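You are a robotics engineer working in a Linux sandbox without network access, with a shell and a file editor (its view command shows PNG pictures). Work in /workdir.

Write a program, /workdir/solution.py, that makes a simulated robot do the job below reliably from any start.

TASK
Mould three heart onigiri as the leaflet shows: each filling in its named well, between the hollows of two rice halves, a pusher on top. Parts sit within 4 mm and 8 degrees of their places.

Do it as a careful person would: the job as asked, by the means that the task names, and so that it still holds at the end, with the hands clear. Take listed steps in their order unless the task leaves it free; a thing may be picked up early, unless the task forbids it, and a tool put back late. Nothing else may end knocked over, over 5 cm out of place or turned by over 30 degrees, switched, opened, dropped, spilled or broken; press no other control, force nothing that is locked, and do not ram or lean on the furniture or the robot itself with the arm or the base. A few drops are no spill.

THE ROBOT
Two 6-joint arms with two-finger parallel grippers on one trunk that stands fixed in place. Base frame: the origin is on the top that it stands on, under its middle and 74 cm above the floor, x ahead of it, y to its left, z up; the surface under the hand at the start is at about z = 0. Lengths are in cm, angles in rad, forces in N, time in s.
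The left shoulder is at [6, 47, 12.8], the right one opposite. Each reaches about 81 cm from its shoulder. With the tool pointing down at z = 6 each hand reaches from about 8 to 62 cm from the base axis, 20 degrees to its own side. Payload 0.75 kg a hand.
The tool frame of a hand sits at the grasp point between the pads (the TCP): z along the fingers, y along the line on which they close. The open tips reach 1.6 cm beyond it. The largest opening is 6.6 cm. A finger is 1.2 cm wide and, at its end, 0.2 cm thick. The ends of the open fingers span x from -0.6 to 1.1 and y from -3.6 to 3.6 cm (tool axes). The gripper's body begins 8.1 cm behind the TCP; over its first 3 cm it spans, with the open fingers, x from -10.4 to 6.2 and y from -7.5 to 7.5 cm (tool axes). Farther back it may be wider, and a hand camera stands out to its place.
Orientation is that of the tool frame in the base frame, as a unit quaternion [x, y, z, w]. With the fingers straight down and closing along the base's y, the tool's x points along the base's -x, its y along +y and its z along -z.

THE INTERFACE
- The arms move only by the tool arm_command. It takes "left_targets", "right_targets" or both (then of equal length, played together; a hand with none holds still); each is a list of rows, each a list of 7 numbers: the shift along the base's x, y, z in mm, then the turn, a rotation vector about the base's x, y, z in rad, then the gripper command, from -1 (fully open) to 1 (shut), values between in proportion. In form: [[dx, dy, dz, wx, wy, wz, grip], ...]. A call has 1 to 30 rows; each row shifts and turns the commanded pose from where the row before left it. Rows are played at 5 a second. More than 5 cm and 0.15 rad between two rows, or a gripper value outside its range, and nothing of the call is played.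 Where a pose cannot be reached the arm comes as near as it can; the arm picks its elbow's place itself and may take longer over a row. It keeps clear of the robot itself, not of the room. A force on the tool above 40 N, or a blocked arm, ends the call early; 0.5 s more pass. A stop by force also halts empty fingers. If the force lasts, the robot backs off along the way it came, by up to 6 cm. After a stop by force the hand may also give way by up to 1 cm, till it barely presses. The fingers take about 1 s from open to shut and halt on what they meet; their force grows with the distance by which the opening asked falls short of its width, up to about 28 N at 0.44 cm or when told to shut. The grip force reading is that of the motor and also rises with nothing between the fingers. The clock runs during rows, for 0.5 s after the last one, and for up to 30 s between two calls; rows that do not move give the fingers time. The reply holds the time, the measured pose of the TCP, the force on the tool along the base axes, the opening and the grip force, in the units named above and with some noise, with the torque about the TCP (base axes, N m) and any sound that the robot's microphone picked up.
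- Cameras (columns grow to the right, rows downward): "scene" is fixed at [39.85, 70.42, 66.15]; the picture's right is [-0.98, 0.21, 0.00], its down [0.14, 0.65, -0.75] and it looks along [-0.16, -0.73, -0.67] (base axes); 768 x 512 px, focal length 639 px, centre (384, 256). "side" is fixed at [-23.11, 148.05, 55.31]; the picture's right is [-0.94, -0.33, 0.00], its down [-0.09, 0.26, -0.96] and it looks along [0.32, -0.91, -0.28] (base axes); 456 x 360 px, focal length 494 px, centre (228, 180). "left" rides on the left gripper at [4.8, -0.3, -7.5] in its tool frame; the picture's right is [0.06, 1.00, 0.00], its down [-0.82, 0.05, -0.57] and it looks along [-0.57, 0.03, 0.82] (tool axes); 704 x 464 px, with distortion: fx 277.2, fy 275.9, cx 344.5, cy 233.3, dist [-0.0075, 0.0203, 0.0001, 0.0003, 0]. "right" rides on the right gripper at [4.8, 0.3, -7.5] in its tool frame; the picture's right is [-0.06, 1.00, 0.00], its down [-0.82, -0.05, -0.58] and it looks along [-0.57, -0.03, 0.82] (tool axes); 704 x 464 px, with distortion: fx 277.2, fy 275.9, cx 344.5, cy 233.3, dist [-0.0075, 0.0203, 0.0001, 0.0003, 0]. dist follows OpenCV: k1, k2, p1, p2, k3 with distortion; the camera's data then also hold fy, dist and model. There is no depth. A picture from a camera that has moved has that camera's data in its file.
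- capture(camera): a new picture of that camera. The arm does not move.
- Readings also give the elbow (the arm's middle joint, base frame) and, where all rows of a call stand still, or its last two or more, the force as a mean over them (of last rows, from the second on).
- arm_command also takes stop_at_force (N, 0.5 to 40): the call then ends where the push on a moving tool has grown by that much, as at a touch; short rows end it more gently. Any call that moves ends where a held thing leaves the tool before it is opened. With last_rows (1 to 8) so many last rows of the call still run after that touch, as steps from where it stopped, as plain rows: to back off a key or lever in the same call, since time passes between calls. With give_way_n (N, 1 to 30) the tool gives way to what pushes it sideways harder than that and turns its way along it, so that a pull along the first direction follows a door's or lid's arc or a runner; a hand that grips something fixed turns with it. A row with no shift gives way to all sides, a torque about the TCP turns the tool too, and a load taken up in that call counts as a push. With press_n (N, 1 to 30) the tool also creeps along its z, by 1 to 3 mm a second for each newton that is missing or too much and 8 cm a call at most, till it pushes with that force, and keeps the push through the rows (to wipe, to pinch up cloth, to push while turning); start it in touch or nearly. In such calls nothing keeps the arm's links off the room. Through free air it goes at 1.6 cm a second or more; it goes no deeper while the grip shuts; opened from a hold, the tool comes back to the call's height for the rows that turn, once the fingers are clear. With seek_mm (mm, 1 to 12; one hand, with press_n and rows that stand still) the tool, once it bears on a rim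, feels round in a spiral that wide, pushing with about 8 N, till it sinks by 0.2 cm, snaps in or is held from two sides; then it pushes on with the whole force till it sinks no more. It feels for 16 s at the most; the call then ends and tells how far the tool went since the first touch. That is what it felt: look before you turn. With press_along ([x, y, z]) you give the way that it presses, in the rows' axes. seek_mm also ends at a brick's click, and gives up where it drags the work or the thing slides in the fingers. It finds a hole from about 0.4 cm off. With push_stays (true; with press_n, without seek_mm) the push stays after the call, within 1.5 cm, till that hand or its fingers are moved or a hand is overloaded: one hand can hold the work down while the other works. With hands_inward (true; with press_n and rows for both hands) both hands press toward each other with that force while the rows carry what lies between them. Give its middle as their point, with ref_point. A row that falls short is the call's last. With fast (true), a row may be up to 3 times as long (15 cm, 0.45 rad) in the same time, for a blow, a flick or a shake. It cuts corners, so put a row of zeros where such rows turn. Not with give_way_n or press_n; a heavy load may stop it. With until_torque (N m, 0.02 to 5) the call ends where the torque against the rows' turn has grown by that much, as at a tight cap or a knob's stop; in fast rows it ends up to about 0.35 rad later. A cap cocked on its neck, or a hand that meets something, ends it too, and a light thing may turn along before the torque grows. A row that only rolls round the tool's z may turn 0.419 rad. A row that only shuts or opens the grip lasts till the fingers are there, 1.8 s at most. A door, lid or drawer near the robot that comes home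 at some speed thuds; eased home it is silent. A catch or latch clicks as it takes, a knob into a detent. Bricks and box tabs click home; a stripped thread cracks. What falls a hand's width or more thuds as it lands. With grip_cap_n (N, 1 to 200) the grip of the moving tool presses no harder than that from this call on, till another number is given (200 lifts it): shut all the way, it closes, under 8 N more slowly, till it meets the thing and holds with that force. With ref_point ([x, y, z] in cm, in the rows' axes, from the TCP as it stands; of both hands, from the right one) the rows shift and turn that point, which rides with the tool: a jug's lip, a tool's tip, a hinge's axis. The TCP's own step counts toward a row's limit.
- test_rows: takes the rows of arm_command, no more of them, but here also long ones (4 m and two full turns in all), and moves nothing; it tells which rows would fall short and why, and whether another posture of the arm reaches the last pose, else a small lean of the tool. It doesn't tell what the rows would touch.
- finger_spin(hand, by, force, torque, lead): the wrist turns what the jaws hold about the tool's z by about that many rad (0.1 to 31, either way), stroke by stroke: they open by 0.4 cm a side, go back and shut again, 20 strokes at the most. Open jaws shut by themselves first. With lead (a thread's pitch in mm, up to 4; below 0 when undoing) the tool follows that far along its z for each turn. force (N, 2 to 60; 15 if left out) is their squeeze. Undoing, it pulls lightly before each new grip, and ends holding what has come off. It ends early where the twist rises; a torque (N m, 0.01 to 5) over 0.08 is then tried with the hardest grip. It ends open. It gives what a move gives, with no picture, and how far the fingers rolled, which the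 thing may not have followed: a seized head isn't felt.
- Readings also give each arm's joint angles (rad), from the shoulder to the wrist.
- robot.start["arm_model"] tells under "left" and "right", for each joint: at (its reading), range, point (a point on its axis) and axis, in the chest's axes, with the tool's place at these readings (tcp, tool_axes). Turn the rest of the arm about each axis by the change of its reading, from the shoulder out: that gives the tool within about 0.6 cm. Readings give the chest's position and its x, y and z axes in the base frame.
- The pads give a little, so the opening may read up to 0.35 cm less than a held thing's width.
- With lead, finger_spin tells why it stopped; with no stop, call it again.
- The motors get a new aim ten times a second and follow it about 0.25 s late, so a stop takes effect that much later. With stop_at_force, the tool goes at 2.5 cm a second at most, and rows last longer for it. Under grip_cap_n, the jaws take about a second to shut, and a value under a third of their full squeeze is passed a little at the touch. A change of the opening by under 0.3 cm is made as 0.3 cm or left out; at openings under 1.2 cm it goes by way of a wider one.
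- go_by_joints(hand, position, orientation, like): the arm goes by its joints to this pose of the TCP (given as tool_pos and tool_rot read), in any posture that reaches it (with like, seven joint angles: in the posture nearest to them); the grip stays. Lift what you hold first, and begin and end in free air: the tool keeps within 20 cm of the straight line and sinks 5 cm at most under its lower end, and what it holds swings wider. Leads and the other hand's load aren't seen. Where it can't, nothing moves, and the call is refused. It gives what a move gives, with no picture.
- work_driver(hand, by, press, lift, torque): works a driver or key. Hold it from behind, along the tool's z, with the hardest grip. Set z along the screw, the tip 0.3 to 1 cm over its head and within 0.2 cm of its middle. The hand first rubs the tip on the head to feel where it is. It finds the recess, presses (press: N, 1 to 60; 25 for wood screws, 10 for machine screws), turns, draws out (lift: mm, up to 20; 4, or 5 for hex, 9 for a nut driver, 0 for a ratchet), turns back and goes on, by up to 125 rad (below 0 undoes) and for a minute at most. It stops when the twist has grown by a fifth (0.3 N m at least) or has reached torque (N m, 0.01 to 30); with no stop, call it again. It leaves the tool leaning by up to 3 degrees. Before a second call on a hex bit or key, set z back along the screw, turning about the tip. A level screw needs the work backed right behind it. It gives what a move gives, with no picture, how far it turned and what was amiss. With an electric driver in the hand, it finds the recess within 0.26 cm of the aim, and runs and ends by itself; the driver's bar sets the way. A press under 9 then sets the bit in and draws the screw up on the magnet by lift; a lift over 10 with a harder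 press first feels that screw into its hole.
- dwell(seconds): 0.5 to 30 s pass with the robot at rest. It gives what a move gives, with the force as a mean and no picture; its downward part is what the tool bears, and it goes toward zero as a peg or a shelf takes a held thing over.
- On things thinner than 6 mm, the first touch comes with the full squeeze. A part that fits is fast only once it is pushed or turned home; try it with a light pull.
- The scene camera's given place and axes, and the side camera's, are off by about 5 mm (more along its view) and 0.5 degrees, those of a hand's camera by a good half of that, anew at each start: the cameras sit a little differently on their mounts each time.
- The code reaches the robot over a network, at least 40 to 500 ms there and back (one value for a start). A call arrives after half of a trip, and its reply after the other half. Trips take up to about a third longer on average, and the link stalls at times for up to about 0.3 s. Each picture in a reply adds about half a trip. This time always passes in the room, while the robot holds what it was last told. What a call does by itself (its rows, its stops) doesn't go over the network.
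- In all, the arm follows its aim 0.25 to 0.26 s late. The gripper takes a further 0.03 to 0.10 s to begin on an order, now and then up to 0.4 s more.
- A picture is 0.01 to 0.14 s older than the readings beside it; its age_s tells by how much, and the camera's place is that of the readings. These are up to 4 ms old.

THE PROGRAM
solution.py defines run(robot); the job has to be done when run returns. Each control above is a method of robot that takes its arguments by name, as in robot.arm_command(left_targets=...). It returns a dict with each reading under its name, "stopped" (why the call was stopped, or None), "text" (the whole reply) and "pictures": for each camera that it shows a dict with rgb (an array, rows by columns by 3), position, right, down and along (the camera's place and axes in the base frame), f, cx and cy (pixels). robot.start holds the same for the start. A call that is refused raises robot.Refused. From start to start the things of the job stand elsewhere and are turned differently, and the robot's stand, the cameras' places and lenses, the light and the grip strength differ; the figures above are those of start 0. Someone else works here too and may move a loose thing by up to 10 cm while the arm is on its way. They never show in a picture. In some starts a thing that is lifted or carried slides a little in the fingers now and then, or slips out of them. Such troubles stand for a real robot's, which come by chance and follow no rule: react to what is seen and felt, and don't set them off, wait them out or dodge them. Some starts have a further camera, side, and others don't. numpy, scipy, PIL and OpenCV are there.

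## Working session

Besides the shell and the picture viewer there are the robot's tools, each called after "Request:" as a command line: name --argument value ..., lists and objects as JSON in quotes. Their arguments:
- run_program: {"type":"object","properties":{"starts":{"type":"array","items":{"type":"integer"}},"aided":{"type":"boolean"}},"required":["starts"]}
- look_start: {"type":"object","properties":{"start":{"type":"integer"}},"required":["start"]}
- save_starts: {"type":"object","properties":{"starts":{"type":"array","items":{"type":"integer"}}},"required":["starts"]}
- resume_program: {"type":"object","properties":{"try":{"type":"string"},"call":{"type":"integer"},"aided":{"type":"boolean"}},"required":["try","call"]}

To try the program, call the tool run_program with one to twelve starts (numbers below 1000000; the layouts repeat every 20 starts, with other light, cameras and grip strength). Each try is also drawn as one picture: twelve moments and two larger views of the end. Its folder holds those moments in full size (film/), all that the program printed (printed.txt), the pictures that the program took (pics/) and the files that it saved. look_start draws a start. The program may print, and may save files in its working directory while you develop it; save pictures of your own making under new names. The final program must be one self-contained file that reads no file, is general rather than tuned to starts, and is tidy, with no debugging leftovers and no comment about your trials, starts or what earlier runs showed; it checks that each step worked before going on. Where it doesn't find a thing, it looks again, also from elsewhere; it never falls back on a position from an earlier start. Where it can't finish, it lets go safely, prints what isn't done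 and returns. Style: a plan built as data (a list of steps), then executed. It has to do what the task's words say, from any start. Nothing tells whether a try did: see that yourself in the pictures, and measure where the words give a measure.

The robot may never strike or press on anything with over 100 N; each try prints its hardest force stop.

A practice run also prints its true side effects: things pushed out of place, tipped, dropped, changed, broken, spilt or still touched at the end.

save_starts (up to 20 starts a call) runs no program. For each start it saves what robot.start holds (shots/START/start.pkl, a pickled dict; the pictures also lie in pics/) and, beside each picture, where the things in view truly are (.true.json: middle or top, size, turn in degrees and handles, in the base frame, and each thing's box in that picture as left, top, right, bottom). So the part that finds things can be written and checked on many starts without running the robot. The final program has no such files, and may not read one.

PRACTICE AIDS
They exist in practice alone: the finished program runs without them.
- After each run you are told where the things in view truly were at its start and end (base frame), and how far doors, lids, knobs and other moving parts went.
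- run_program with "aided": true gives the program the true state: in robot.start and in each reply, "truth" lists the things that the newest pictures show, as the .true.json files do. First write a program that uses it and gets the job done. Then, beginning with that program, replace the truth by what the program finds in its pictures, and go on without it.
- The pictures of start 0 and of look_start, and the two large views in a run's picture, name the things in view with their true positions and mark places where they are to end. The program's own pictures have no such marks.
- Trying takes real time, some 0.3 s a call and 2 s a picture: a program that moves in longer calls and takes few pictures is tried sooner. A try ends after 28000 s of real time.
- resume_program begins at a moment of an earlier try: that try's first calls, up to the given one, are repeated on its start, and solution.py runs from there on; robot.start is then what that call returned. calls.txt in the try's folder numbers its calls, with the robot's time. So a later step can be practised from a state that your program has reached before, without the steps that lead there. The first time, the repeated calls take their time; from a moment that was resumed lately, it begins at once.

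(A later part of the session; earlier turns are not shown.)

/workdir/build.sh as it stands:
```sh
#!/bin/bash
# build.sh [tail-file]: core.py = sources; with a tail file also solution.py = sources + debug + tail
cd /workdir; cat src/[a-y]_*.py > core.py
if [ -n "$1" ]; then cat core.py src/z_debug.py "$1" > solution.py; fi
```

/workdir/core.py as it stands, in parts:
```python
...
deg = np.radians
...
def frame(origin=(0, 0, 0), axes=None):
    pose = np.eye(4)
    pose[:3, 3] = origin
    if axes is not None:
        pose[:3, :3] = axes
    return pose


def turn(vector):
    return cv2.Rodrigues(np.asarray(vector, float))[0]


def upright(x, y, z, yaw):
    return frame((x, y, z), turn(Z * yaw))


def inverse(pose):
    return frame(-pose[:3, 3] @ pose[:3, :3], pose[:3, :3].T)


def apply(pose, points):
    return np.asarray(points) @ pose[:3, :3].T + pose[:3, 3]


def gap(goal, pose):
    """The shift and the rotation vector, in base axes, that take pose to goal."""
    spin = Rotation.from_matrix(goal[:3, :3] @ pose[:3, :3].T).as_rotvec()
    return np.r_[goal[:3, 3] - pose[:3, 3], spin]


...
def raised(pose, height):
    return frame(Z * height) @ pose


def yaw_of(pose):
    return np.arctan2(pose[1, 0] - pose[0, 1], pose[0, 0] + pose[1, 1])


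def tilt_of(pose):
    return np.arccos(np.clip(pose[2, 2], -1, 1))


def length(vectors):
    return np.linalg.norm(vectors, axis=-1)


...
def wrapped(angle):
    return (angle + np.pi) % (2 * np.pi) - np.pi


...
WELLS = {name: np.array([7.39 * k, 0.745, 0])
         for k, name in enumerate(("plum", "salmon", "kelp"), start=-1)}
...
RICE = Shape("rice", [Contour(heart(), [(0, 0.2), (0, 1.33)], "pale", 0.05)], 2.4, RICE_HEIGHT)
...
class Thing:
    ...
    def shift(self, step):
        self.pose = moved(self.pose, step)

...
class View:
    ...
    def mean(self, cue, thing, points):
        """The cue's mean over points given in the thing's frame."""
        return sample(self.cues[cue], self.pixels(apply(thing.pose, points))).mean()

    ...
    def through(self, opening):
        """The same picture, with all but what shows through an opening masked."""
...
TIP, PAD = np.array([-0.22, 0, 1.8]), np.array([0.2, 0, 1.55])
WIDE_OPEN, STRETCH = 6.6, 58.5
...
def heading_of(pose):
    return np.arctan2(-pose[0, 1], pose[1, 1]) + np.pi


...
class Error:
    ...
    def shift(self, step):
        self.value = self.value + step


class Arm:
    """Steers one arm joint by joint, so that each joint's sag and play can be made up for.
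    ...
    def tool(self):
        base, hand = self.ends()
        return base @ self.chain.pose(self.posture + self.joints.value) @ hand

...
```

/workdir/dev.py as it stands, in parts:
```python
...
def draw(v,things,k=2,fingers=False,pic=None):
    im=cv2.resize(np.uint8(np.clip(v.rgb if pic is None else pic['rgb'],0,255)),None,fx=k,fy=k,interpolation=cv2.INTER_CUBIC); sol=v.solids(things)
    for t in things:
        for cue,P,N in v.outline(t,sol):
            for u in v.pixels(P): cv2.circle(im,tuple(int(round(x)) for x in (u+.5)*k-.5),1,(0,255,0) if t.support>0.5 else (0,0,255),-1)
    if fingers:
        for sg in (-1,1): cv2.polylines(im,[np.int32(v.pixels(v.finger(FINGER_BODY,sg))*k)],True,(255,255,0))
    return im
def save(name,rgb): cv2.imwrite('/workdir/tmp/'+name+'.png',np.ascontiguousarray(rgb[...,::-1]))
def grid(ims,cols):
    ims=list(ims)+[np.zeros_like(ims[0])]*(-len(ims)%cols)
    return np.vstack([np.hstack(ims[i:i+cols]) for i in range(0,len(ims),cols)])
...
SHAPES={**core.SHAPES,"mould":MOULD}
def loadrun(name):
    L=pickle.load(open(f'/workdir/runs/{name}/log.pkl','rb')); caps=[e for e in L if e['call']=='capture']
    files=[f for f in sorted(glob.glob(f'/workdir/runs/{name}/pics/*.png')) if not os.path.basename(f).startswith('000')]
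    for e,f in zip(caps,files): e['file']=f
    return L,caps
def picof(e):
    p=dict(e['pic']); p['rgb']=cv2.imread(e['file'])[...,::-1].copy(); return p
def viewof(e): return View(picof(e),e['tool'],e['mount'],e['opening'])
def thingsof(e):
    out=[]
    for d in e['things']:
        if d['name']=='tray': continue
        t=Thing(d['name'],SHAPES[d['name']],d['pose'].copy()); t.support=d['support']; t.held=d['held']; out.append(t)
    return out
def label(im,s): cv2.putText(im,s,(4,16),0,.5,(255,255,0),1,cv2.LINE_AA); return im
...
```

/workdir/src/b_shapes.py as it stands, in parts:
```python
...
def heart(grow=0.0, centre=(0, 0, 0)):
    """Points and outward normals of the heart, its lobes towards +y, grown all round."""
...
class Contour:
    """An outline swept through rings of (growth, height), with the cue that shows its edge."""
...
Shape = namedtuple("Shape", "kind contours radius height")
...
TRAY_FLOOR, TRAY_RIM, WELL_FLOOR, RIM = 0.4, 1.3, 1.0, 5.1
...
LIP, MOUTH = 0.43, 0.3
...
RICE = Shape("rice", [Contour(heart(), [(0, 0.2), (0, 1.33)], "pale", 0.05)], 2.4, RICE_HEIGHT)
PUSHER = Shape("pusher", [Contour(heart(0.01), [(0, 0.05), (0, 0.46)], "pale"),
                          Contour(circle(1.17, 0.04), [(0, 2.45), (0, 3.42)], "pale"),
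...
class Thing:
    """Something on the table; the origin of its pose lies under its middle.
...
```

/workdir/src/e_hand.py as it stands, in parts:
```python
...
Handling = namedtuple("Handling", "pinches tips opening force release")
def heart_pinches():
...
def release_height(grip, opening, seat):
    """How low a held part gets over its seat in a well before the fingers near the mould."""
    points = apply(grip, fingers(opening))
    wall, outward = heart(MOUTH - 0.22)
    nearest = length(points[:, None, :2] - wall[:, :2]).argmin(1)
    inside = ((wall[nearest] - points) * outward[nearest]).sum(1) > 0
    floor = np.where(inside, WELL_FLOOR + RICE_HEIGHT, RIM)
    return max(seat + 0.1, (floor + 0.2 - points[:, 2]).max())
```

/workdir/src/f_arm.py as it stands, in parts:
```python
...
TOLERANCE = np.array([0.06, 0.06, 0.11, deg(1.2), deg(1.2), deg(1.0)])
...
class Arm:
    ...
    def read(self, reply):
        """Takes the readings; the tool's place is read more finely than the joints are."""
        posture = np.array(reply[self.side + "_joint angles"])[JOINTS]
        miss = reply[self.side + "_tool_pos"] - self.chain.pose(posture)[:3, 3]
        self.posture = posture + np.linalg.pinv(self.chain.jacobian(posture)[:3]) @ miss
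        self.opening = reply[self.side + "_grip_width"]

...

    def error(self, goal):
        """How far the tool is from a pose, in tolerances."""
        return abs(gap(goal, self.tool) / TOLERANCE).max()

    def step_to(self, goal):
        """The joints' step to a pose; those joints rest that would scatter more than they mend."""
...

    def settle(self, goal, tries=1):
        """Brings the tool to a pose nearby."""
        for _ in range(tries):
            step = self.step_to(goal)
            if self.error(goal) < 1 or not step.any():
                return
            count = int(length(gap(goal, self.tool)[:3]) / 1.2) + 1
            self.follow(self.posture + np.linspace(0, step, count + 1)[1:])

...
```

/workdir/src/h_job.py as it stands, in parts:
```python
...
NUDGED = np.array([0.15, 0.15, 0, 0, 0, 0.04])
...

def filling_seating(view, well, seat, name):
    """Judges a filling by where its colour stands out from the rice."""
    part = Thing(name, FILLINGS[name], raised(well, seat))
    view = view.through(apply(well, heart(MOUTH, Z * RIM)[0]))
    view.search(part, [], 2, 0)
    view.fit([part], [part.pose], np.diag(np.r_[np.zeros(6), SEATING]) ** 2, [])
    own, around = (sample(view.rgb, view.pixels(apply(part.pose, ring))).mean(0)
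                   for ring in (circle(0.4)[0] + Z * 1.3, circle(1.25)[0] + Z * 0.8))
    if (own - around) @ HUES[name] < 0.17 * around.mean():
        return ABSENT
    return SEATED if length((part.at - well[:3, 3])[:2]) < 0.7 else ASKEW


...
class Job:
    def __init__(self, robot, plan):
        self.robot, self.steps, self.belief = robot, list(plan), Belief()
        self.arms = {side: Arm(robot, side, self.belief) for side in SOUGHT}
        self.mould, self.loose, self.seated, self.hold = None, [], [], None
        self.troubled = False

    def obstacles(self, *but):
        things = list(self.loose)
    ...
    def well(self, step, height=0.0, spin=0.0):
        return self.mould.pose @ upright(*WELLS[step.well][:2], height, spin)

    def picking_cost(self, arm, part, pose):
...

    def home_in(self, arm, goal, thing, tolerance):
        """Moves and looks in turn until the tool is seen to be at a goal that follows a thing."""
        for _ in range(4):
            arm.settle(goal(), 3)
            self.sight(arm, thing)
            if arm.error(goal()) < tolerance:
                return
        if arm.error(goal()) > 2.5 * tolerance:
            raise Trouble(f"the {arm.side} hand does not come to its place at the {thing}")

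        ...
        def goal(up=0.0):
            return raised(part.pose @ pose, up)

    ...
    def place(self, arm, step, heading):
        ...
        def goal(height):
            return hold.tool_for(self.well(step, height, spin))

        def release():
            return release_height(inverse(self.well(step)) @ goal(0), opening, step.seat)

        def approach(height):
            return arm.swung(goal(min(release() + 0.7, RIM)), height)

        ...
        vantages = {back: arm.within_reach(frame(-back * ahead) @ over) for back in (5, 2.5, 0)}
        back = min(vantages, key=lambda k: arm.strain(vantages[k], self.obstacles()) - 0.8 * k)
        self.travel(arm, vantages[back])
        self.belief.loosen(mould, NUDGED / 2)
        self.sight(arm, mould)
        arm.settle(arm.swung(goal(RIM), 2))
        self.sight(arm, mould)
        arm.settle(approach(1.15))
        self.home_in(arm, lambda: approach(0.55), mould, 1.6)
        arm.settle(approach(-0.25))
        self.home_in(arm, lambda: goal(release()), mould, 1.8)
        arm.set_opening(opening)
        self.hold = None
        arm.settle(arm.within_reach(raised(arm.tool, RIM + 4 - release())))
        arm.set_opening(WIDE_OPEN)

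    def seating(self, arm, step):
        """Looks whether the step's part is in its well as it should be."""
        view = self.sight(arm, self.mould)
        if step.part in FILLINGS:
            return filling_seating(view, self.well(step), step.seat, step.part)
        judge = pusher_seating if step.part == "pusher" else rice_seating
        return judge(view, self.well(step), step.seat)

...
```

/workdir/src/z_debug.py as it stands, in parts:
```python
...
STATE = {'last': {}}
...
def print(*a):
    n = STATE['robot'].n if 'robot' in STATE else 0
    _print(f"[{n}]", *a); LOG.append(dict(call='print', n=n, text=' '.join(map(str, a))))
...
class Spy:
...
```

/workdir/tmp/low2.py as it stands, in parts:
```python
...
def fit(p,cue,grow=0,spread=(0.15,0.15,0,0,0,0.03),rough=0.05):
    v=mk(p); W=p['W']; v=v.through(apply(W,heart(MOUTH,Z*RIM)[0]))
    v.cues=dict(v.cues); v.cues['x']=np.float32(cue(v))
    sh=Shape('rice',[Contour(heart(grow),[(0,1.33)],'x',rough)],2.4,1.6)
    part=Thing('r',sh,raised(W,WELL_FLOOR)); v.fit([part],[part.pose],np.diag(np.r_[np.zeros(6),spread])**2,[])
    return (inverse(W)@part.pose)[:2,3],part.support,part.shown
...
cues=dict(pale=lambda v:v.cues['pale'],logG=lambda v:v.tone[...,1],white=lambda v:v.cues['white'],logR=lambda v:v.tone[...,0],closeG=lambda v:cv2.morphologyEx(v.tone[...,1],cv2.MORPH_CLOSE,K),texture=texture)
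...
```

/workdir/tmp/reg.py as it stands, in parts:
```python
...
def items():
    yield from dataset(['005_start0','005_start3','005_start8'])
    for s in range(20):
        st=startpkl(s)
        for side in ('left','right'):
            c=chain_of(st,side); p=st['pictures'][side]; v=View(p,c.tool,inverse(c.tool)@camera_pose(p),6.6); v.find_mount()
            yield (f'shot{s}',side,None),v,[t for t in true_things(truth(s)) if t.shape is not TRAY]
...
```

```bash
cd /workdir && grep -n -A14 "def heart_pinches" old6/*.py | head -30; cat > tmp/grips.py <<'E'
import sys; sys.path.insert(0,'.')
from dev import *
np.set_printoptions(precision=2,sign='+',floatmode='fixed')
ims=[]
for name in sys.argv[1:]:
    L,caps=loadrun(name)
    for i,e in enumerate(caps):
        if e['where'][1:3]!=['sight','pick'] or not e['step'] or 'half' not in e['step'][0] or e['opening']>6: continue
        b=caps[i-1]; g=[x for x in L if x['call']=='choose' and x['n']<e['n']][-1]['grasp']; h=round(np.degrees(g['heading']))
        if h not in (0,180): continue
        pad=apply(e['tool'],PAD); P=min([t for t in thingsof(e) if t.shape is RICE],key=lambda t:length(t.at-pad)); P0=min([t for t in thingsof(b) if t.shape is RICE],key=lambda t:length(t.at-pad))
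        nxt=[x for x in L if x['n']>e['n'] and 'r' in x][:5]; ws=[x['r'].get('left_grip_width') for x in nxt if x['call']=='arm_command']; st=any(x['r']['stopped'] for x in nxt)
        F=[x for x in L if x['n']==e['n']-1 and 'r' in x][0]['r']['left_gripper_force']
        print(name[2:],i,e['step'][0][:5],'h%3d t%2.0f'%(h,180-np.degrees(tilt_of(e['tool']))),'pad before',apply(inverse(P0.pose),apply(b['tool'],PAD)),'after',apply(inverse(P.pose),pad),'yaw %+.0f'%np.degrees(wrapped(heading_of(inverse(P.pose)@e['tool'])-g['heading'])),'w',e['opening'],ws[:2],'F',F,'STOP' if st else '')
        if (st or len(ims)%2) and len(ims)<6:
            for c in (b,e): ims.append(label(np.ascontiguousarray(draw(viewof(c),thingsof(c),2,True,picof(c))[260:760,380:1000]),f'{name} {i}'))
save('v',grid(ims,2))
E
python tmp/grips.py 008_start7 008_start3 008_start5 008_start24 $(cd runs; ls -d 009*)
```

```text
old6/core.py:576:def heart_pinches():
old6/core.py-577-    normal = arc(FLANK, FLANK, 1)[0]
old6/core.py-578-    half = LOBE[0] * normal[0]
old6/core.py-579-    centre = LOBE * [-1, 1, 1] + half * normal
old6/core.py-580-    flanks = [Pinch(centre * [sign, 1, 1], sign * FLANK + side, 2 * (half + LOBE_RADIUS), 0)
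old6/core.py-581-              for sign in (1, -1) for side in (np.pi / 2, -np.pi / 2)]
old6/core.py-582-    return flanks + [Pinch(np.zeros(3), heading, 4.7, 2) for heading in (0, np.pi)]
old6/core.py-583-
old6/core.py-584-
old6/core.py-585-def round_pinches(width):
old6/core.py-586-    return [Pinch(np.zeros(3), deg(heading), width, 0) for heading in range(0, 360, 15)]
old6/core.py-587-
old6/core.py-588-
old6/core.py-589-HANDLING = {"rice": Handling(heart_pinches(), 0.9, WIDE_OPEN, 4, 0.7),
old6/core.py-590-            "filling": Handling(round_pinches(1.7), 0.6, 3.6, 3, 0.45),
8_start7 16 lower h  0 t21 pad before [-0.03 -0.06 +1.19] after [-0.07 -0.03 +1.16] yaw +0 w 4.64 [4.64, 4.64] F 3.2 
8_start7 92 upper h  0 t19 pad before [-0.08 +0.01 +1.35] after [-0.09 -0.05 +1.41] yaw +1 w 4.6 [4.6, 4.6] F 3.3 
8_start7 104 upper h  0 t30 pad before [-0.07 +0.11 +1.30] after [-0.05 -0.04 +1.26] yaw +0 w 4.6 [2.36, 2.85] F 3.0 STOP
8_start7 110 upper h  0 t31 pad before [-0.07 +0.12 +1.34] after [-0.07 -0.04 +1.26] yaw +0 w 4.64 [4.64, 4.64] F 3.8 
8_start3 20 lower h  0 t10 pad before [+0.06 -0.00 +1.17] after [+0.02 -0.04 +1.01] yaw +2 w 4.62 [4.62, 4.62] F 2.5 
8_start3 31 lower h  0 t30 pad before [+0.01 -0.03 +1.32] after [-0.03 -0.01 +1.20] yaw +0 w 4.64 [4.64, 4.66] F 3.3 
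8_start3 110 upper h  0 t30 pad before [+0.09 -0.05 +1.27] after [+0.04 -0.02 +1.27] yaw +1 w 4.64 [4.64, 4.64] F 4.1 
8_start5 31 lower h  0 t26 pad before [+0.00 -0.15 +1.20] after [-0.02 -0.01 +1.19] yaw +0 w 4.65 [4.65, 4.65] F 3.2 
8_start5 105 upper h  0 t25 pad before [-0.04 -0.02 +1.17] after [-0.03 -0.02 +1.19] yaw +1 w 4.62 [4.62, 4.62] F 4.3 
9_start42 25 lower h  0 t30 pad before [-0.05 +0.01 +1.31] after [-0.03 -0.04 +1.21] yaw -1 w 4.65 [4.65, 4.65] F 2.8 
9_start42 92 upper h  0 t29 pad before [-0.00 -0.01 +1.36] after [+0.00 -0.04 +1.24] yaw +0 w 4.65 [4.65, 4.65] F 4.0 
9_start46 26 lower h  0 t25 pad before [+0.01 -0.04 +1.28] after [+0.01 -0.02 +1.14] yaw -0 w 4.63 [4.63, 4.63] F 4.4 
9_start46 79 upper h  0 t10 pad before [-0.05 +0.04 +1.29] after [-0.05 -0.05 +1.45] yaw +2 w 4.63 [4.6, 4.6] F 3.8 
9_start46 90 upper h  0 t25 pad before [+0.02 +0.03 +1.28] after [-0.01 -0.04 +1.18] yaw +0 w 4.65 [4.65, 4.65] F 3.8 
9_start48 5 lower h180 t30 pad before [+0.04 +0.13 +1.33] after [+0.05 -0.10 +1.51] yaw +1 w 4.56 [2.85, 3.35] F 3.2 STOP
9_start48 11 lower h180 t30 pad before [-0.01 -0.07 +1.36] after [+0.00 -0.05 +1.33] yaw -1 w 4.62 [4.62, 4.62] F 3.4 
9_start48 22 lower h180 t20 pad before [-0.04 -0.09 +1.28] after [-0.06 -0.06 +1.26] yaw -2 w 4.62 [4.62, 4.62] F 3.2 
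9_start48 80 upper h180 t31 pad before [-0.02 +0.01 +1.42] after [-0.03 -0.10 +1.40] yaw +0 w 4.59 [2.67, 3.1] F 2.9 STOP
9_start48 86 upper h180 t30 pad before [+0.02 +0.00 +1.30] after [+0.01 -0.07 +1.21] yaw +0 w 4.68 [4.68, 4.68] F 3.9 
9_start48 96 upper h180 t21 pad before [-0.08 -0.14 +1.10] after [-0.15 -0.07 +1.15] yaw -2 w 4.65 [4.62, 4.62] F 4.2 
9_start49 29 lower h  0 t30 pad before [-0.00 -0.02 +1.23] after [-0.05 -0.03 +1.19] yaw -1 w 4.64 [4.64, 4.64] F 3.4 
9_start49 94 upper h  0 t30 pad before [-0.00 -0.00 +1.38] after [-0.02 -0.05 +1.35] yaw +0 w 4.64 [4.64, 4.64] F 3.7 
9_start51 27 lower h  0 t25 pad before [-0.07 -0.02 +1.19] after [+0.01 -0.03 +1.16] yaw +0 w 4.64 [4.64, 4.64] F 4.1 
9_start52 25 lower h  0 t25 pad before [+0.04 +0.04 +1.31] after [+0.00 -0.06 +1.29] yaw +1 w 4.62 [4.62, 4.62] F 4.0 
9_start54 15 lower h  0 t15 pad before [+0.08 +0.00 +1.38] after [-0.02 -0.02 +1.20] yaw +1 w 4.62 [4.66, 4.66] F 3.0 
9_start54 25 lower h  0 t30 pad before [-0.07 +0.03 +1.25] after [-0.06 -0.02 +1.28] yaw -1 w 4.66 [4.66, 4.66] F 3.7 
9_start54 79 upper h  0 t15 pad before [-0.03 +0.03 +1.21] after [-0.08 -0.05 +1.03] yaw +1 w 4.62 [4.62, 4.62] F 3.0 
9_start54 89 upper h  0 t30 pad before [+0.01 +0.04 +1.30] after [+0.01 -0.02 +1.19] yaw +1 w 4.62 [4.66, 4.62] F 4.3 
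9_start55 27 lower h  0 t25 pad before [-0.06 -0.01 +1.24] after [-0.01 -0.05 +1.20] yaw -0 w 4.67 [4.67, 4.67] F 3.0 
9_start56 20 lower h  0 t25 pad before [+0.10 +0.06 +1.28] after [+0.00 -0.04 +1.28] yaw +1 w 4.68 [4.68, 4.61] F 1.9 
9_start56 30 lower h  0 t35 pad before [+0.06 -0.01 +1.20] after [+0.06 -0.02 +1.13] yaw +0 w 4.64 [4.64, 4.64] F 3.5 
9_start56 88 upper h  0 t25 pad before [+0.02 -0.04 +1.23] after [+0.03 -0.04 +1.18] yaw +1 w 4.64 [4.64, 4.64] F 3.6 
9_start56 98 upper h  0 t35 pad before [-0.04 -0.01 +1.38] after [-0.05 -0.04 +1.28] yaw -1 w 4.64 [4.64, 4.64] F 3.4 
9_start57 15 lower h  0 t20 pad before [+0.03 -0.02 +1.33] after [+0.05 -0.04 +1.24] yaw +2 w 4.62 [4.62, 4.62] F 3.5 
9_start57 26 lower h  0 t35 pad before [-0.00 +0.00 +1.22] after [-0.01 -0.02 +1.20] yaw -1 w 4.67 [4.67, 4.67] F 3.6 
9_start57 80 upper h  0 t20 pad before [-0.05 +0.01 +1.20] after [-0.02 -0.04 +1.17] yaw +1 w 4.63 [4.63, 4.63] F 4.0 
9_start57 90 upper h  0 t36 pad before [+0.08 -0.05 +1.33] after [+0.07 -0.03 +1.24] yaw +1 w 4.67 [4.67, 4.67] F 4.1 
```

View /workdir/tmp/v.png

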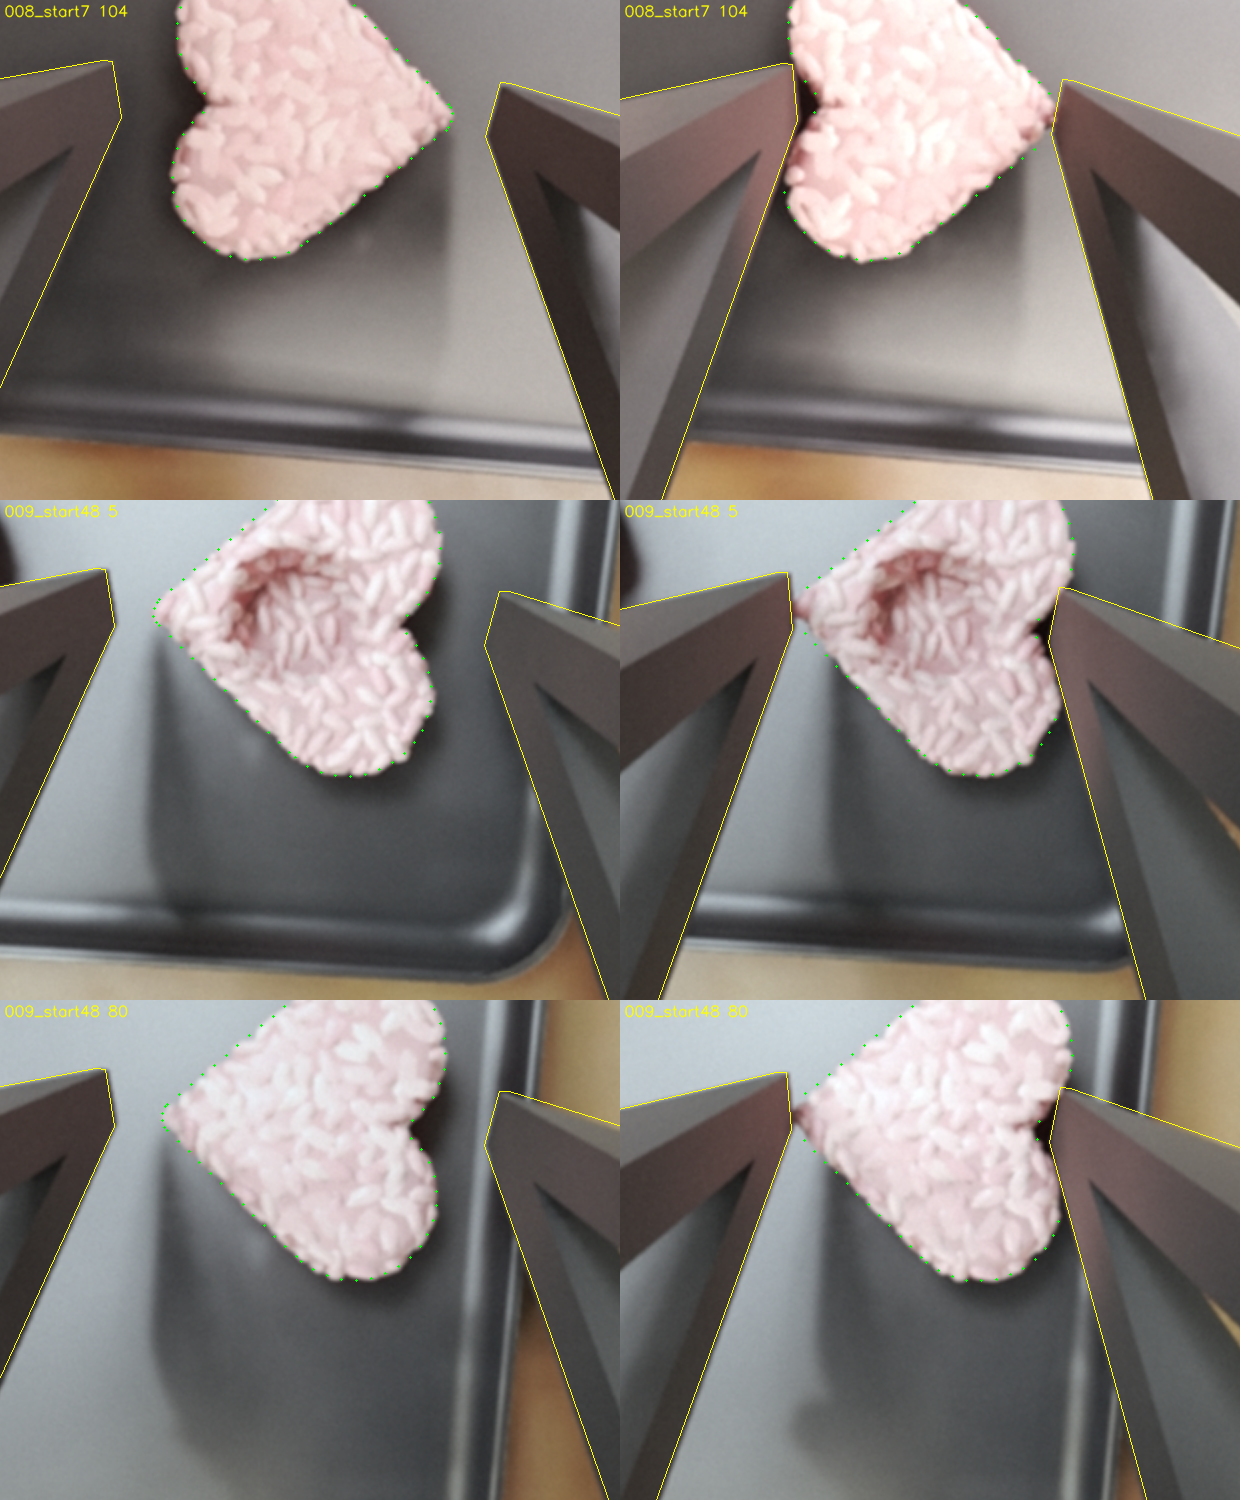

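```bash
cd /workdir && cat > tmp/low4.py <<'E'
import sys; sys.path.insert(0,'.'); sys.path.insert(0,'tmp')
from low2 import *
G={}
for o in D:
    a=fit(o['check'],cues['pale'],-0.08)[0]; G.setdefault(o['name'],[]).append(np.r_[a-o['true'],o['est']-o['held'],np.degrees(yaw_of(o['check']['W']))])
for n,v in G.items():
    m=np.mean(v,0); print(n,'yaw %4.0f'%m[4],'mould frame',m[:2].round(2),'base',(turn(Z*deg(m[4]))[:2,:2]@m[:2]).round(2),'| held est-true',m[2:4].round(2))
A=np.array([x for v in G.values() for x in v]); 
for k,w in enumerate(WELLS): print(w,A[k::3,:2].mean(0),A[k::3,:2].std(0))
E
python tmp/low4.py
```

```text
008_start10 yaw   15 mould frame [0.08 0.03] base [0.07 0.05] | held est-true [0.07 0.04]
008_start13 yaw -178 mould frame [ 0.05 -0.06] base [-0.05  0.06] | held est-true [ 0.06 -0.06]
008_start24 yaw   42 mould frame [0.01 0.03] base [-0.01  0.04] | held est-true [0.04 0.03]
008_start3 yaw  -89 mould frame [ 0.03 -0.09] base [-0.09 -0.04] | held est-true [ 0.06 -0.07]
008_start5 yaw  -91 mould frame [-0.01  0.01] base [0.01 0.01] | held est-true [-0.01 -0.04]
008_start7 yaw  -94 mould frame [ 0.06 -0.01] base [-0.02 -0.06] | held est-true [-0.   -0.05]
009_start40 yaw  -70 mould frame [ 0.04 -0.02] base [-0.01 -0.04] | held est-true [0.02 0.01]
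009_start41 yaw -150 mould frame [0.03 0.05] base [-0.   -0.06] | held est-true [ 0.08 -0.06]
009_start42 yaw  -80 mould frame [ 0.06 -0.06] base [-0.05 -0.07] | held est-true [ 0.09 -0.04]
009_start46 yaw  -96 mould frame [ 0.08 -0.02] base [-0.03 -0.08] | held est-true [ 0.02 -0.01]
009_start48 yaw  169 mould frame [-0.    0.02] base [-0.   -0.02] | held est-true [ 0.01 -0.02]
009_start49 yaw  -77 mould frame [0.06 0.  ] base [ 0.01 -0.06] | held est-true [ 0.02 -0.02]
009_start51 yaw  -87 mould frame [ 0.07 -0.03] base [-0.02 -0.07] | held est-true [ 0.03 -0.08]
009_start52 yaw  -29 mould frame [0.12 0.05] base [ 0.13 -0.01] | held est-true [ 0.05 -0.02]
009_start54 yaw  -83 mould frame [-0.   -0.01] base [-0.01  0.  ] | held est-true [ 0.   -0.01]
009_start55 yaw  -81 mould frame [ 0.02 -0.02] base [-0.01 -0.02] | held est-true [0.02 0.  ]
009_start56 yaw  -78 mould frame [0.05 0.02] base [ 0.03 -0.05] | held est-true [ 0.04 -0.05]
009_start57 yaw  -89 mould frame [-0.02  0.02] base [0.02 0.02] | held est-true [ 0. -0.]
plum [ 0.048 -0.   ] [0.052 0.063]
salmon [ 0.033 -0.005] [0.05  0.055]
kelp [ 0.043 -0.008] [0.046 0.061]
```

```bash
cd /workdir && python - <<'E'
def sub(path,a,b,cnt=1):
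    s=open(path).read(); assert s.count(a)>=1,(path,a); open(path,'w').write(s.replace(a,b,cnt))
sub('src/e_hand.py','Handling(heart_pinches(), 0.9,','Handling(heart_pinches(), 0.72,')
sub('src/e_hand.py','heart(MOUTH - 0.22)','heart(MOUTH - 0.12)')
sub('src/b_shapes.py','''PUSHER = Shape(''','''RICE_IN_WELL = RICE._replace(contours=[Contour(heart(-0.08), [(0, 1.33)], "pale", 0.05)])
PUSHER = Shape(''')
f='src/h_job.py'
sub(f,'''def filling_seating(''','''def hollow_in(view, well):
    """Where in its well, which leaves it some play, a lower half has come to lie."""
    half = Thing("lower half", RICE_IN_WELL, raised(well, WELL_FLOOR))
    view = view.through(apply(well, heart(MOUTH, Z * RIM)[0]))
    view.fit([half], [half.pose], np.diag(np.r_[np.zeros(6), NUDGED]) ** 2, [])
    return np.clip(apply(inverse(well), half.at) * [1, 1, 0], -0.2, 0.2)


def filling_seating(''')
sub(f,'''        self.troubled = False

''','''        self.hollows, self.troubled = {}, False

''')
sub(f,'''        return self.mould.pose @ upright(*WELLS[step.well][:2], height, spin)
''','''        """The step's place in the mould; for a filling, that is over the lower half's hollow."""
        x, y, _ = WELLS[step.well] + self.hollows.get(step.part, 0)
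        return self.mould.pose @ upright(x, y, height, spin)
''')
sub(f,'''        judge = pusher_seating if''','''        if step.part == "lower half":
            self.hollows[step.well] = hollow_in(view, self.well(step))
        judge = pusher_seating if''')
sub(f,'''            return release_height(inverse(self.well(step)) @ goal(0), opening, step.seat)''',
'''            well = mould.pose @ frame(WELLS[step.well])
            return release_height(inverse(well) @ goal(0), opening, step.seat)''')
sub(f,'''    def home_in(self, arm, goal, thing, tolerance):''','''    def home_in(self, arm, goal, thing, leeway):''')
sub(f,'''            if arm.error(goal()) < tolerance:
                return
        if arm.error(goal()) > 2.5 * tolerance:''','''            if arm.is_at(goal(), leeway):
                return
        if not arm.is_at(goal(), 4):''')
sub(f,'approach(0.55), mould, 1.6)','approach(0.55), mould, 1.5)')
sub(f,'goal(release()), mould, 1.8)','goal(release()), mould, 1.2)')
f='src/f_arm.py'
sub(f,'''    def error(self, goal):
        """How far the tool is from a pose, in tolerances."""
        return abs(gap(goal, self.tool) / TOLERANCE).max()

''','')
sub(f,'''    def settle(self, goal, tries=1):''','''    def is_at(self, goal, leeway=1.0):
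        """Whether the tool is within so many tolerances of a pose, or as near as it will get."""
        return (abs(gap(goal, self.tool)) < leeway * TOLERANCE).all() or not self.step_to(goal).any()

    def settle(self, goal, tries=1):''')
sub(f,'''            step = self.step_to(goal)
            if self.error(goal) < 1 or not step.any():
                return
''','''            if self.is_at(goal):
                return
''')
sub(f,'np.linspace(0, step, count + 1)','np.linspace(0, self.step_to(goal), count + 1)')
E
./build.sh tmp/t1.py; cat > tmp/apx.py <<'E'
# how the held part moves relative to its well during the approach
import sys; sys.path.insert(0,'.')
from dev import *
rows={}
for name in sys.argv[1:]:
    L,caps=loadrun(name); idx={e['n']:i for i,e in enumerate(caps)}; last=None
    for e in L:
        if e['call']=='capture': last=e
        if e['call']=='arm_command' and 'place' in e['where'] and 'settled' in e and last.get('in_hand') is not None:
            k=(SHAPES[last['step'][0]].kind,'home' if 'home_in' in e['where'] else 'step',round(float(e['r'][last['side']+'_tool_pos'][2]*0),0))
            rows.setdefault((name,last['step'][:2]),[]).append(('H' if 'home_in' in e['where'] else 's',e['settled']))
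R={}
for (name,step),v in rows.items():
    s=[x[1] for x in v if x[0]=='s']
    for k in range(3): R.setdefault((SHAPES[step[0]].kind,k),[]).append(s[k] if k<len(s) else np.full(6,np.nan))
    R.setdefault((SHAPES[step[0]].kind,'last'),[]).append([x[1] for x in v if x[0]=='H'][-1])
for k,v in sorted(R.items(),key=str):
    v=np.array(v); r=length(v[:,:2]); print(k,len(v),'lateral rms %.3f max %.2f'%(np.sqrt(np.nanmean(r**2)),np.nanmax(r)),'z %.2f±%.2f min %.2f max %.2f'%(np.nanmean(v[:,2]),np.nanstd(v[:,2]),np.nanmin(v[:,2]),np.nanmax(v[:,2])),'tilt max %.1f'%np.degrees(np.nanmax(length(v[:,3:5]))))
E
python tmp/apx.py $(cd runs; ls -d 009*); python - <<'E'
import sys; sys.path.insert(0,'/workdir')
from dev import *
for n in (48,49,51,56):
    L,caps=loadrun(f'009_start{n}'); k=[e['n'] for e in L if e['call']=='print' and 'not where' in e['text']][0]
    pos={}
    for e in caps:
        if e['n']>k+8: break
        if e['n']<k-12: continue
        print(n,e['n'],e['where'][1:3],[(t['centre'][:2],t['yaw']) for t in e['r']['truth'] if 'rice heart' in t['name'] and t['centre'][2]<1.5 and t['centre'][1]>8 and (t['tilt']>90)==(n in(48,51))])
E
```

```text
('filling', 'last') 36 lateral rms 0.063 max 0.11 z -0.02±0.09 min -0.17 max 0.13 tilt max 2.3
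('filling', 0) 36 lateral rms 0.196 max 0.43 z -0.16±0.23 min -0.63 max 0.36 tilt max 1.8
('filling', 1) 36 lateral rms 0.168 max 0.41 z 0.13±0.18 min -0.49 max 0.41 tilt max 2.0
('filling', 2) 36 lateral rms 0.092 max 0.26 z 0.05±0.16 min -0.27 max 0.32 tilt max 2.3
('pusher', 'last') 36 lateral rms 0.051 max 0.11 z -0.02±0.06 min -0.15 max 0.10 tilt max 1.8
('pusher', 0) 36 lateral rms 0.171 max 0.45 z -0.12±0.18 min -0.62 max 0.18 tilt max 1.9
('pusher', 1) 36 lateral rms 0.163 max 0.39 z 0.12±0.16 min -0.33 max 0.42 tilt max 1.7
('pusher', 2) 36 lateral rms 0.088 max 0.16 z 0.06±0.12 min -0.23 max 0.34 tilt max 1.9
('rice', 'last') 72 lateral rms 0.057 max 0.13 z -0.02±0.08 min -0.19 max 0.20 tilt max 2.1
('rice', 0) 72 lateral rms 0.162 max 0.38 z -0.08±0.20 min -0.52 max 0.47 tilt max 1.6
('rice', 1) 72 lateral rms 0.139 max 0.32 z 0.12±0.13 min -0.42 max 0.41 tilt max 1.6
('rice', 2) 72 lateral rms 0.104 max 0.31 z 0.05±0.19 min -0.58 max 0.58 tilt max 2.0
48 215 ['sight', 'home_in'] [([26.3, 30.1], 82.0), ([34.6, 29.7], 89.0), ([42.9, 29.3], 91.0)]
48 219 ['sight', 'seating'] [([26.3, 30.1], 82.0), ([34.6, 29.7], 89.0), ([42.9, 29.3], 91.0)]
48 223 ['sight', 'pick'] [([26.3, 30.1], 82.0), ([34.6, 29.7], 89.0), ([42.9, 29.3], 91.0)]
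48 225 ['sight', 'pick'] [([26.3, 30.1], 82.0), ([34.6, 29.7], 89.0), ([44.0, 22.5], 89.0)]
48 229 ['survey', 'perform'] [([26.3, 30.1], 82.0), ([34.6, 29.7], 89.0), ([44.0, 22.5], 89.0)]
48 231 ['survey', 'perform'] [([26.3, 30.1], 82.0), ([34.6, 29.7], 89.0), ([44.0, 22.5], 89.0)]
49 31 ['sight', 'home_in'] [([32.8, 20.1], -97.0), ([41.1, 19.8], -90.0)]
49 35 ['sight', 'seating'] [([32.8, 20.1], -97.0), ([41.1, 19.8], -90.0)]
49 37 ['sight', 'pick'] [([32.8, 20.1], -97.0), ([41.1, 19.8], -90.0)]
49 39 ['sight', 'pick'] [([25.0, 23.0], -94.0), ([41.1, 19.8], -90.0)]
49 42 ['survey', 'perform'] [([25.0, 23.0], -94.0), ([41.1, 19.8], -90.0)]
49 44 ['survey', 'perform'] [([25.0, 23.0], -94.0), ([41.1, 19.8], -90.0)]
49 46 ['sight', 'pick'] [([25.0, 23.0], -94.0), ([41.1, 19.8], -90.0)]
51 189 ['sight', 'home_in'] [([27.1, 29.3], 85.0), ([35.4, 29.3], 92.0), ([43.7, 29.3], 94.0)]
51 193 ['sight', 'seating'] [([27.1, 29.3], 85.0), ([35.4, 29.3], 92.0), ([43.7, 29.3], 94.0)]
51 197 ['sight', 'pick'] [([27.1, 29.3], 85.0), ([35.4, 29.3], 92.0), ([43.7, 29.3], 94.0)]
51 199 ['sight', 'pick'] [([25.3, 22.3], 77.0), ([35.4, 29.3], 92.0), ([43.7, 29.3], 94.0)]
51 203 ['survey', 'perform'] [([25.3, 22.3], 77.0), ([35.4, 29.3], 92.0), ([43.7, 29.3], 94.0)]
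51 205 ['survey', 'perform'] [([25.3, 22.3], 77.0), ([35.4, 29.3], 92.0), ([43.7, 29.3], 94.0)]
56 32 ['sight', 'home_in'] [([35.4, 14.7], -95.0), ([43.7, 14.7], -88.0)]
56 34 ['sight', 'home_in'] [([35.4, 14.7], -95.0), ([43.7, 14.7], -88.0)]
56 38 ['sight', 'seating'] [([35.4, 14.7], -95.0), ([43.7, 14.7], -88.0)]
56 41 ['sight', 'pick'] [([35.4, 14.7], -95.0), ([43.7, 14.7], -88.0)]
56 43 ['sight', 'pick'] [([35.4, 14.7], -95.0), ([42.5, 17.5], -88.0)]
56 46 ['survey', 'perform'] [([35.4, 14.7], -95.0), ([42.5, 17.5], -88.0)]
56 48 ['survey', 'perform'] [([35.4, 14.7], -95.0), ([42.5, 17.5], -88.0)]
56 50 ['sight', 'pick'] [([35.4, 14.7], -95.0), ([42.5, 17.5], -88.0)]
```

```bash
cd /workdir && sed -i 's/arm.settle(approach(-0.25))/arm.settle(approach(-0.12))/' src/h_job.py && cat > tmp/t2.py <<'E'

STATE['verbose'] = False
_init = Spy.__init__
def init(s, robot):
    _init(s, robot); rng = STATE['rng'] = np.random.default_rng(int(robot.start['pictures']['scene']['rgb'].sum()))
    order = rng.permutation(12); STATE.update(drop=set(order[:2]), mould={order[2]}, part={order[3]})
    real = robot
    class Dropper:
        def __getattr__(_, name): return getattr(real, name)
        def arm_command(_, **kw):
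            if STATE.get('armed'):
                key = [k for k in kw if k.endswith('_targets')][0]; rows = kw[key] = [list(r) for r in kw[key]]
                for r in rows:
                    STATE['count'] -= 1
                    if STATE['count'] < 0: r[6] = STATE['armed']
            return real.arm_command(**kw)
    s.robot = Dropper()
Spy.__init__ = init
def due(kind):
    k = 12 - len(STATE['job'].steps)
    if k in STATE[kind]: STATE[kind].remove(k); return True
_follow = Arm.follow
def follow(arm, postures):
    job = STATE['job']
    if job.hold and len(postures) > 6 and due('drop'):
        STATE.update(armed=float(np.clip(1 - 2 * (arm.opening + 0.9) / WIDE_OPEN, -1, 0.99)), count=int(STATE['rng'].integers(0, len(postures) - 2)))
        print('INJECT drop', job.hold.part, 'row', STATE['count'], 'of', len(postures))
    try: _follow(arm, postures)
    finally: STATE['armed'] = None
Arm.follow = follow
def jolt(thing, lo, hi):
    rng = STATE['rng']; d = lo * (hi / lo) ** rng.random(); a = rng.uniform(0, 7); y = rng.uniform(-1, 1) * min(0.1 * d, 0.25)
    thing.shift(np.r_[d * np.cos(a), d * np.sin(a), 0, 0, 0, y]); print('INJECT shift', thing, '%.1f cm %.0f deg' % (d, np.degrees(y)))
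_place = Job.place
def place(job, arm, step, heading):
    if due('mould'): jolt(job.mould, 0.3, 4)
    _place(job, arm, step, heading)
Job.place = place
_sight = Job.sight
def sight(job, arm, wanted):
    view = _sight(job, arm, wanted)
    if wanted is not job.mould and not job.hold and arm.tool[2, 3] > 8 and due('part'): jolt(wanted, 0.3, 2.5)
    return view
Job.sight = sight
E
./build.sh tmp/t2.py && python -c "import solution" && python tmp/fake.py 7 8
```

```text
7  -48/ 5/4.6   48/20/4.6    0/30/4.6  135/20/3.4 -120/15/3.1  -90/15/2.6  -48/ 5/4.6    0/20/4.6    0/30/4.6 -180/20/4.3 -180/ 5/4.3  -15/ 5/4.3 rows 1090 14s choose 1.6 off 1.5
8 -180/30/4.6 -180/20/4.6 -132/ 5/4.6  -90/15/2.6  -90/15/2.6  -90/15/2.6 -180/30/4.6 -180/20/4.6   48/15/4.6  -90/ 5/4.3    0/ 5/4.3    0/ 5/4.3 rows 1266 16s choose 1.2 off 1.5
```

```bash
cd /workdir && ls && cat build.sh && cat tmp/t2.py && wc -l src/* core.py solution.py
```

```text
arm0.py
build.sh
core.py
dev.py
fing.py
geo.py
kin.py
mfit.py
mont.py
old6
old8
pics
runs
shots
solution.py
src
start0
tmp
#!/bin/bash
# build.sh [tail-file]: core.py = sources; with a tail file also solution.py = sources + debug + tail
cd /workdir; cat src/[a-y]_*.py > core.py
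if [ -n "$1" ]; then cat core.py src/z_debug.py "$1" > solution.py; fi

STATE['verbose'] = False
_init = Spy.__init__
def init(s, robot):
    _init(s, robot); rng = STATE['rng'] = np.random.default_rng(int(robot.start['pictures']['scene']['rgb'].sum()))
    order = rng.permutation(12); STATE.update(drop=set(order[:2]), mould={order[2]}, part={order[3]})
    real = robot
    class Dropper:
        def __getattr__(_, name): return getattr(real, name)
        def arm_command(_, **kw):
            if STATE.get('armed'):
                key = [k for k in kw if k.endswith('_targets')][0]; rows = kw[key] = [list(r) for r in kw[key]]
                for r in rows:
                    STATE['count'] -= 1
                    if STATE['count'] < 0: r[6] = STATE['armed']
            return real.arm_command(**kw)
    s.robot = Dropper()
Spy.__init__ = init
def due(kind):
    k = 12 - len(STATE['job'].steps)
    if k in STATE[kind]: STATE[kind].remove(k); return True
_follow = Arm.follow
def follow(arm, postures):
    job = STATE['job']
    if job.hold and len(postures) > 6 and due('drop'):
        STATE.update(armed=float(np.clip(1 - 2 * (arm.opening + 0.9) / WIDE_OPEN, -1, 0.99)), count=int(STATE['rng'].integers(0, len(postures) - 2)))
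        print('INJECT drop', job.hold.part, 'row', STATE['count'], 'of', len(postures))
    try: _follow(arm, postures)
    finally: STATE['armed'] = None
Arm.follow = follow
def jolt(thing, lo, hi):
    rng = STATE['rng']; d = lo * (hi / lo) ** rng.random(); a = rng.uniform(0, 7); y = rng.uniform(-1, 1) * min(0.1 * d, 0.25)
    thing.shift(np.r_[d * np.cos(a), d * np.sin(a), 0, 0, 0, y]); print('INJECT shift', thing, '%.1f cm %.0f deg' % (d, np.degrees(y)))
_place = Job.place
def place(job, arm, step, heading):
    if due('mould'): jolt(job.mould, 0.3, 4)
    _place(job, arm, step, heading)
Job.place = place
_sight = Job.sight
def sight(job, arm, wanted):
    view = _sight(job, arm, wanted)
    if wanted is not job.mould and not job.hold and arm.tool[2, 3] > 8 and due('part'): jolt(wanted, 0.3, 2.5)
    return view
Job.sight = sight
    96 src/a_geometry.py
   112 src/b_shapes.py
   298 src/c_vision.py
    63 src/d_chain.py
    91 src/e_hand.py
   241 src/f_arm.py
    76 src/g_belief.py
   427 src/h_job.py
    82 src/z_debug.py
  1404 core.py
  1530 solution.py
  4420 total
```

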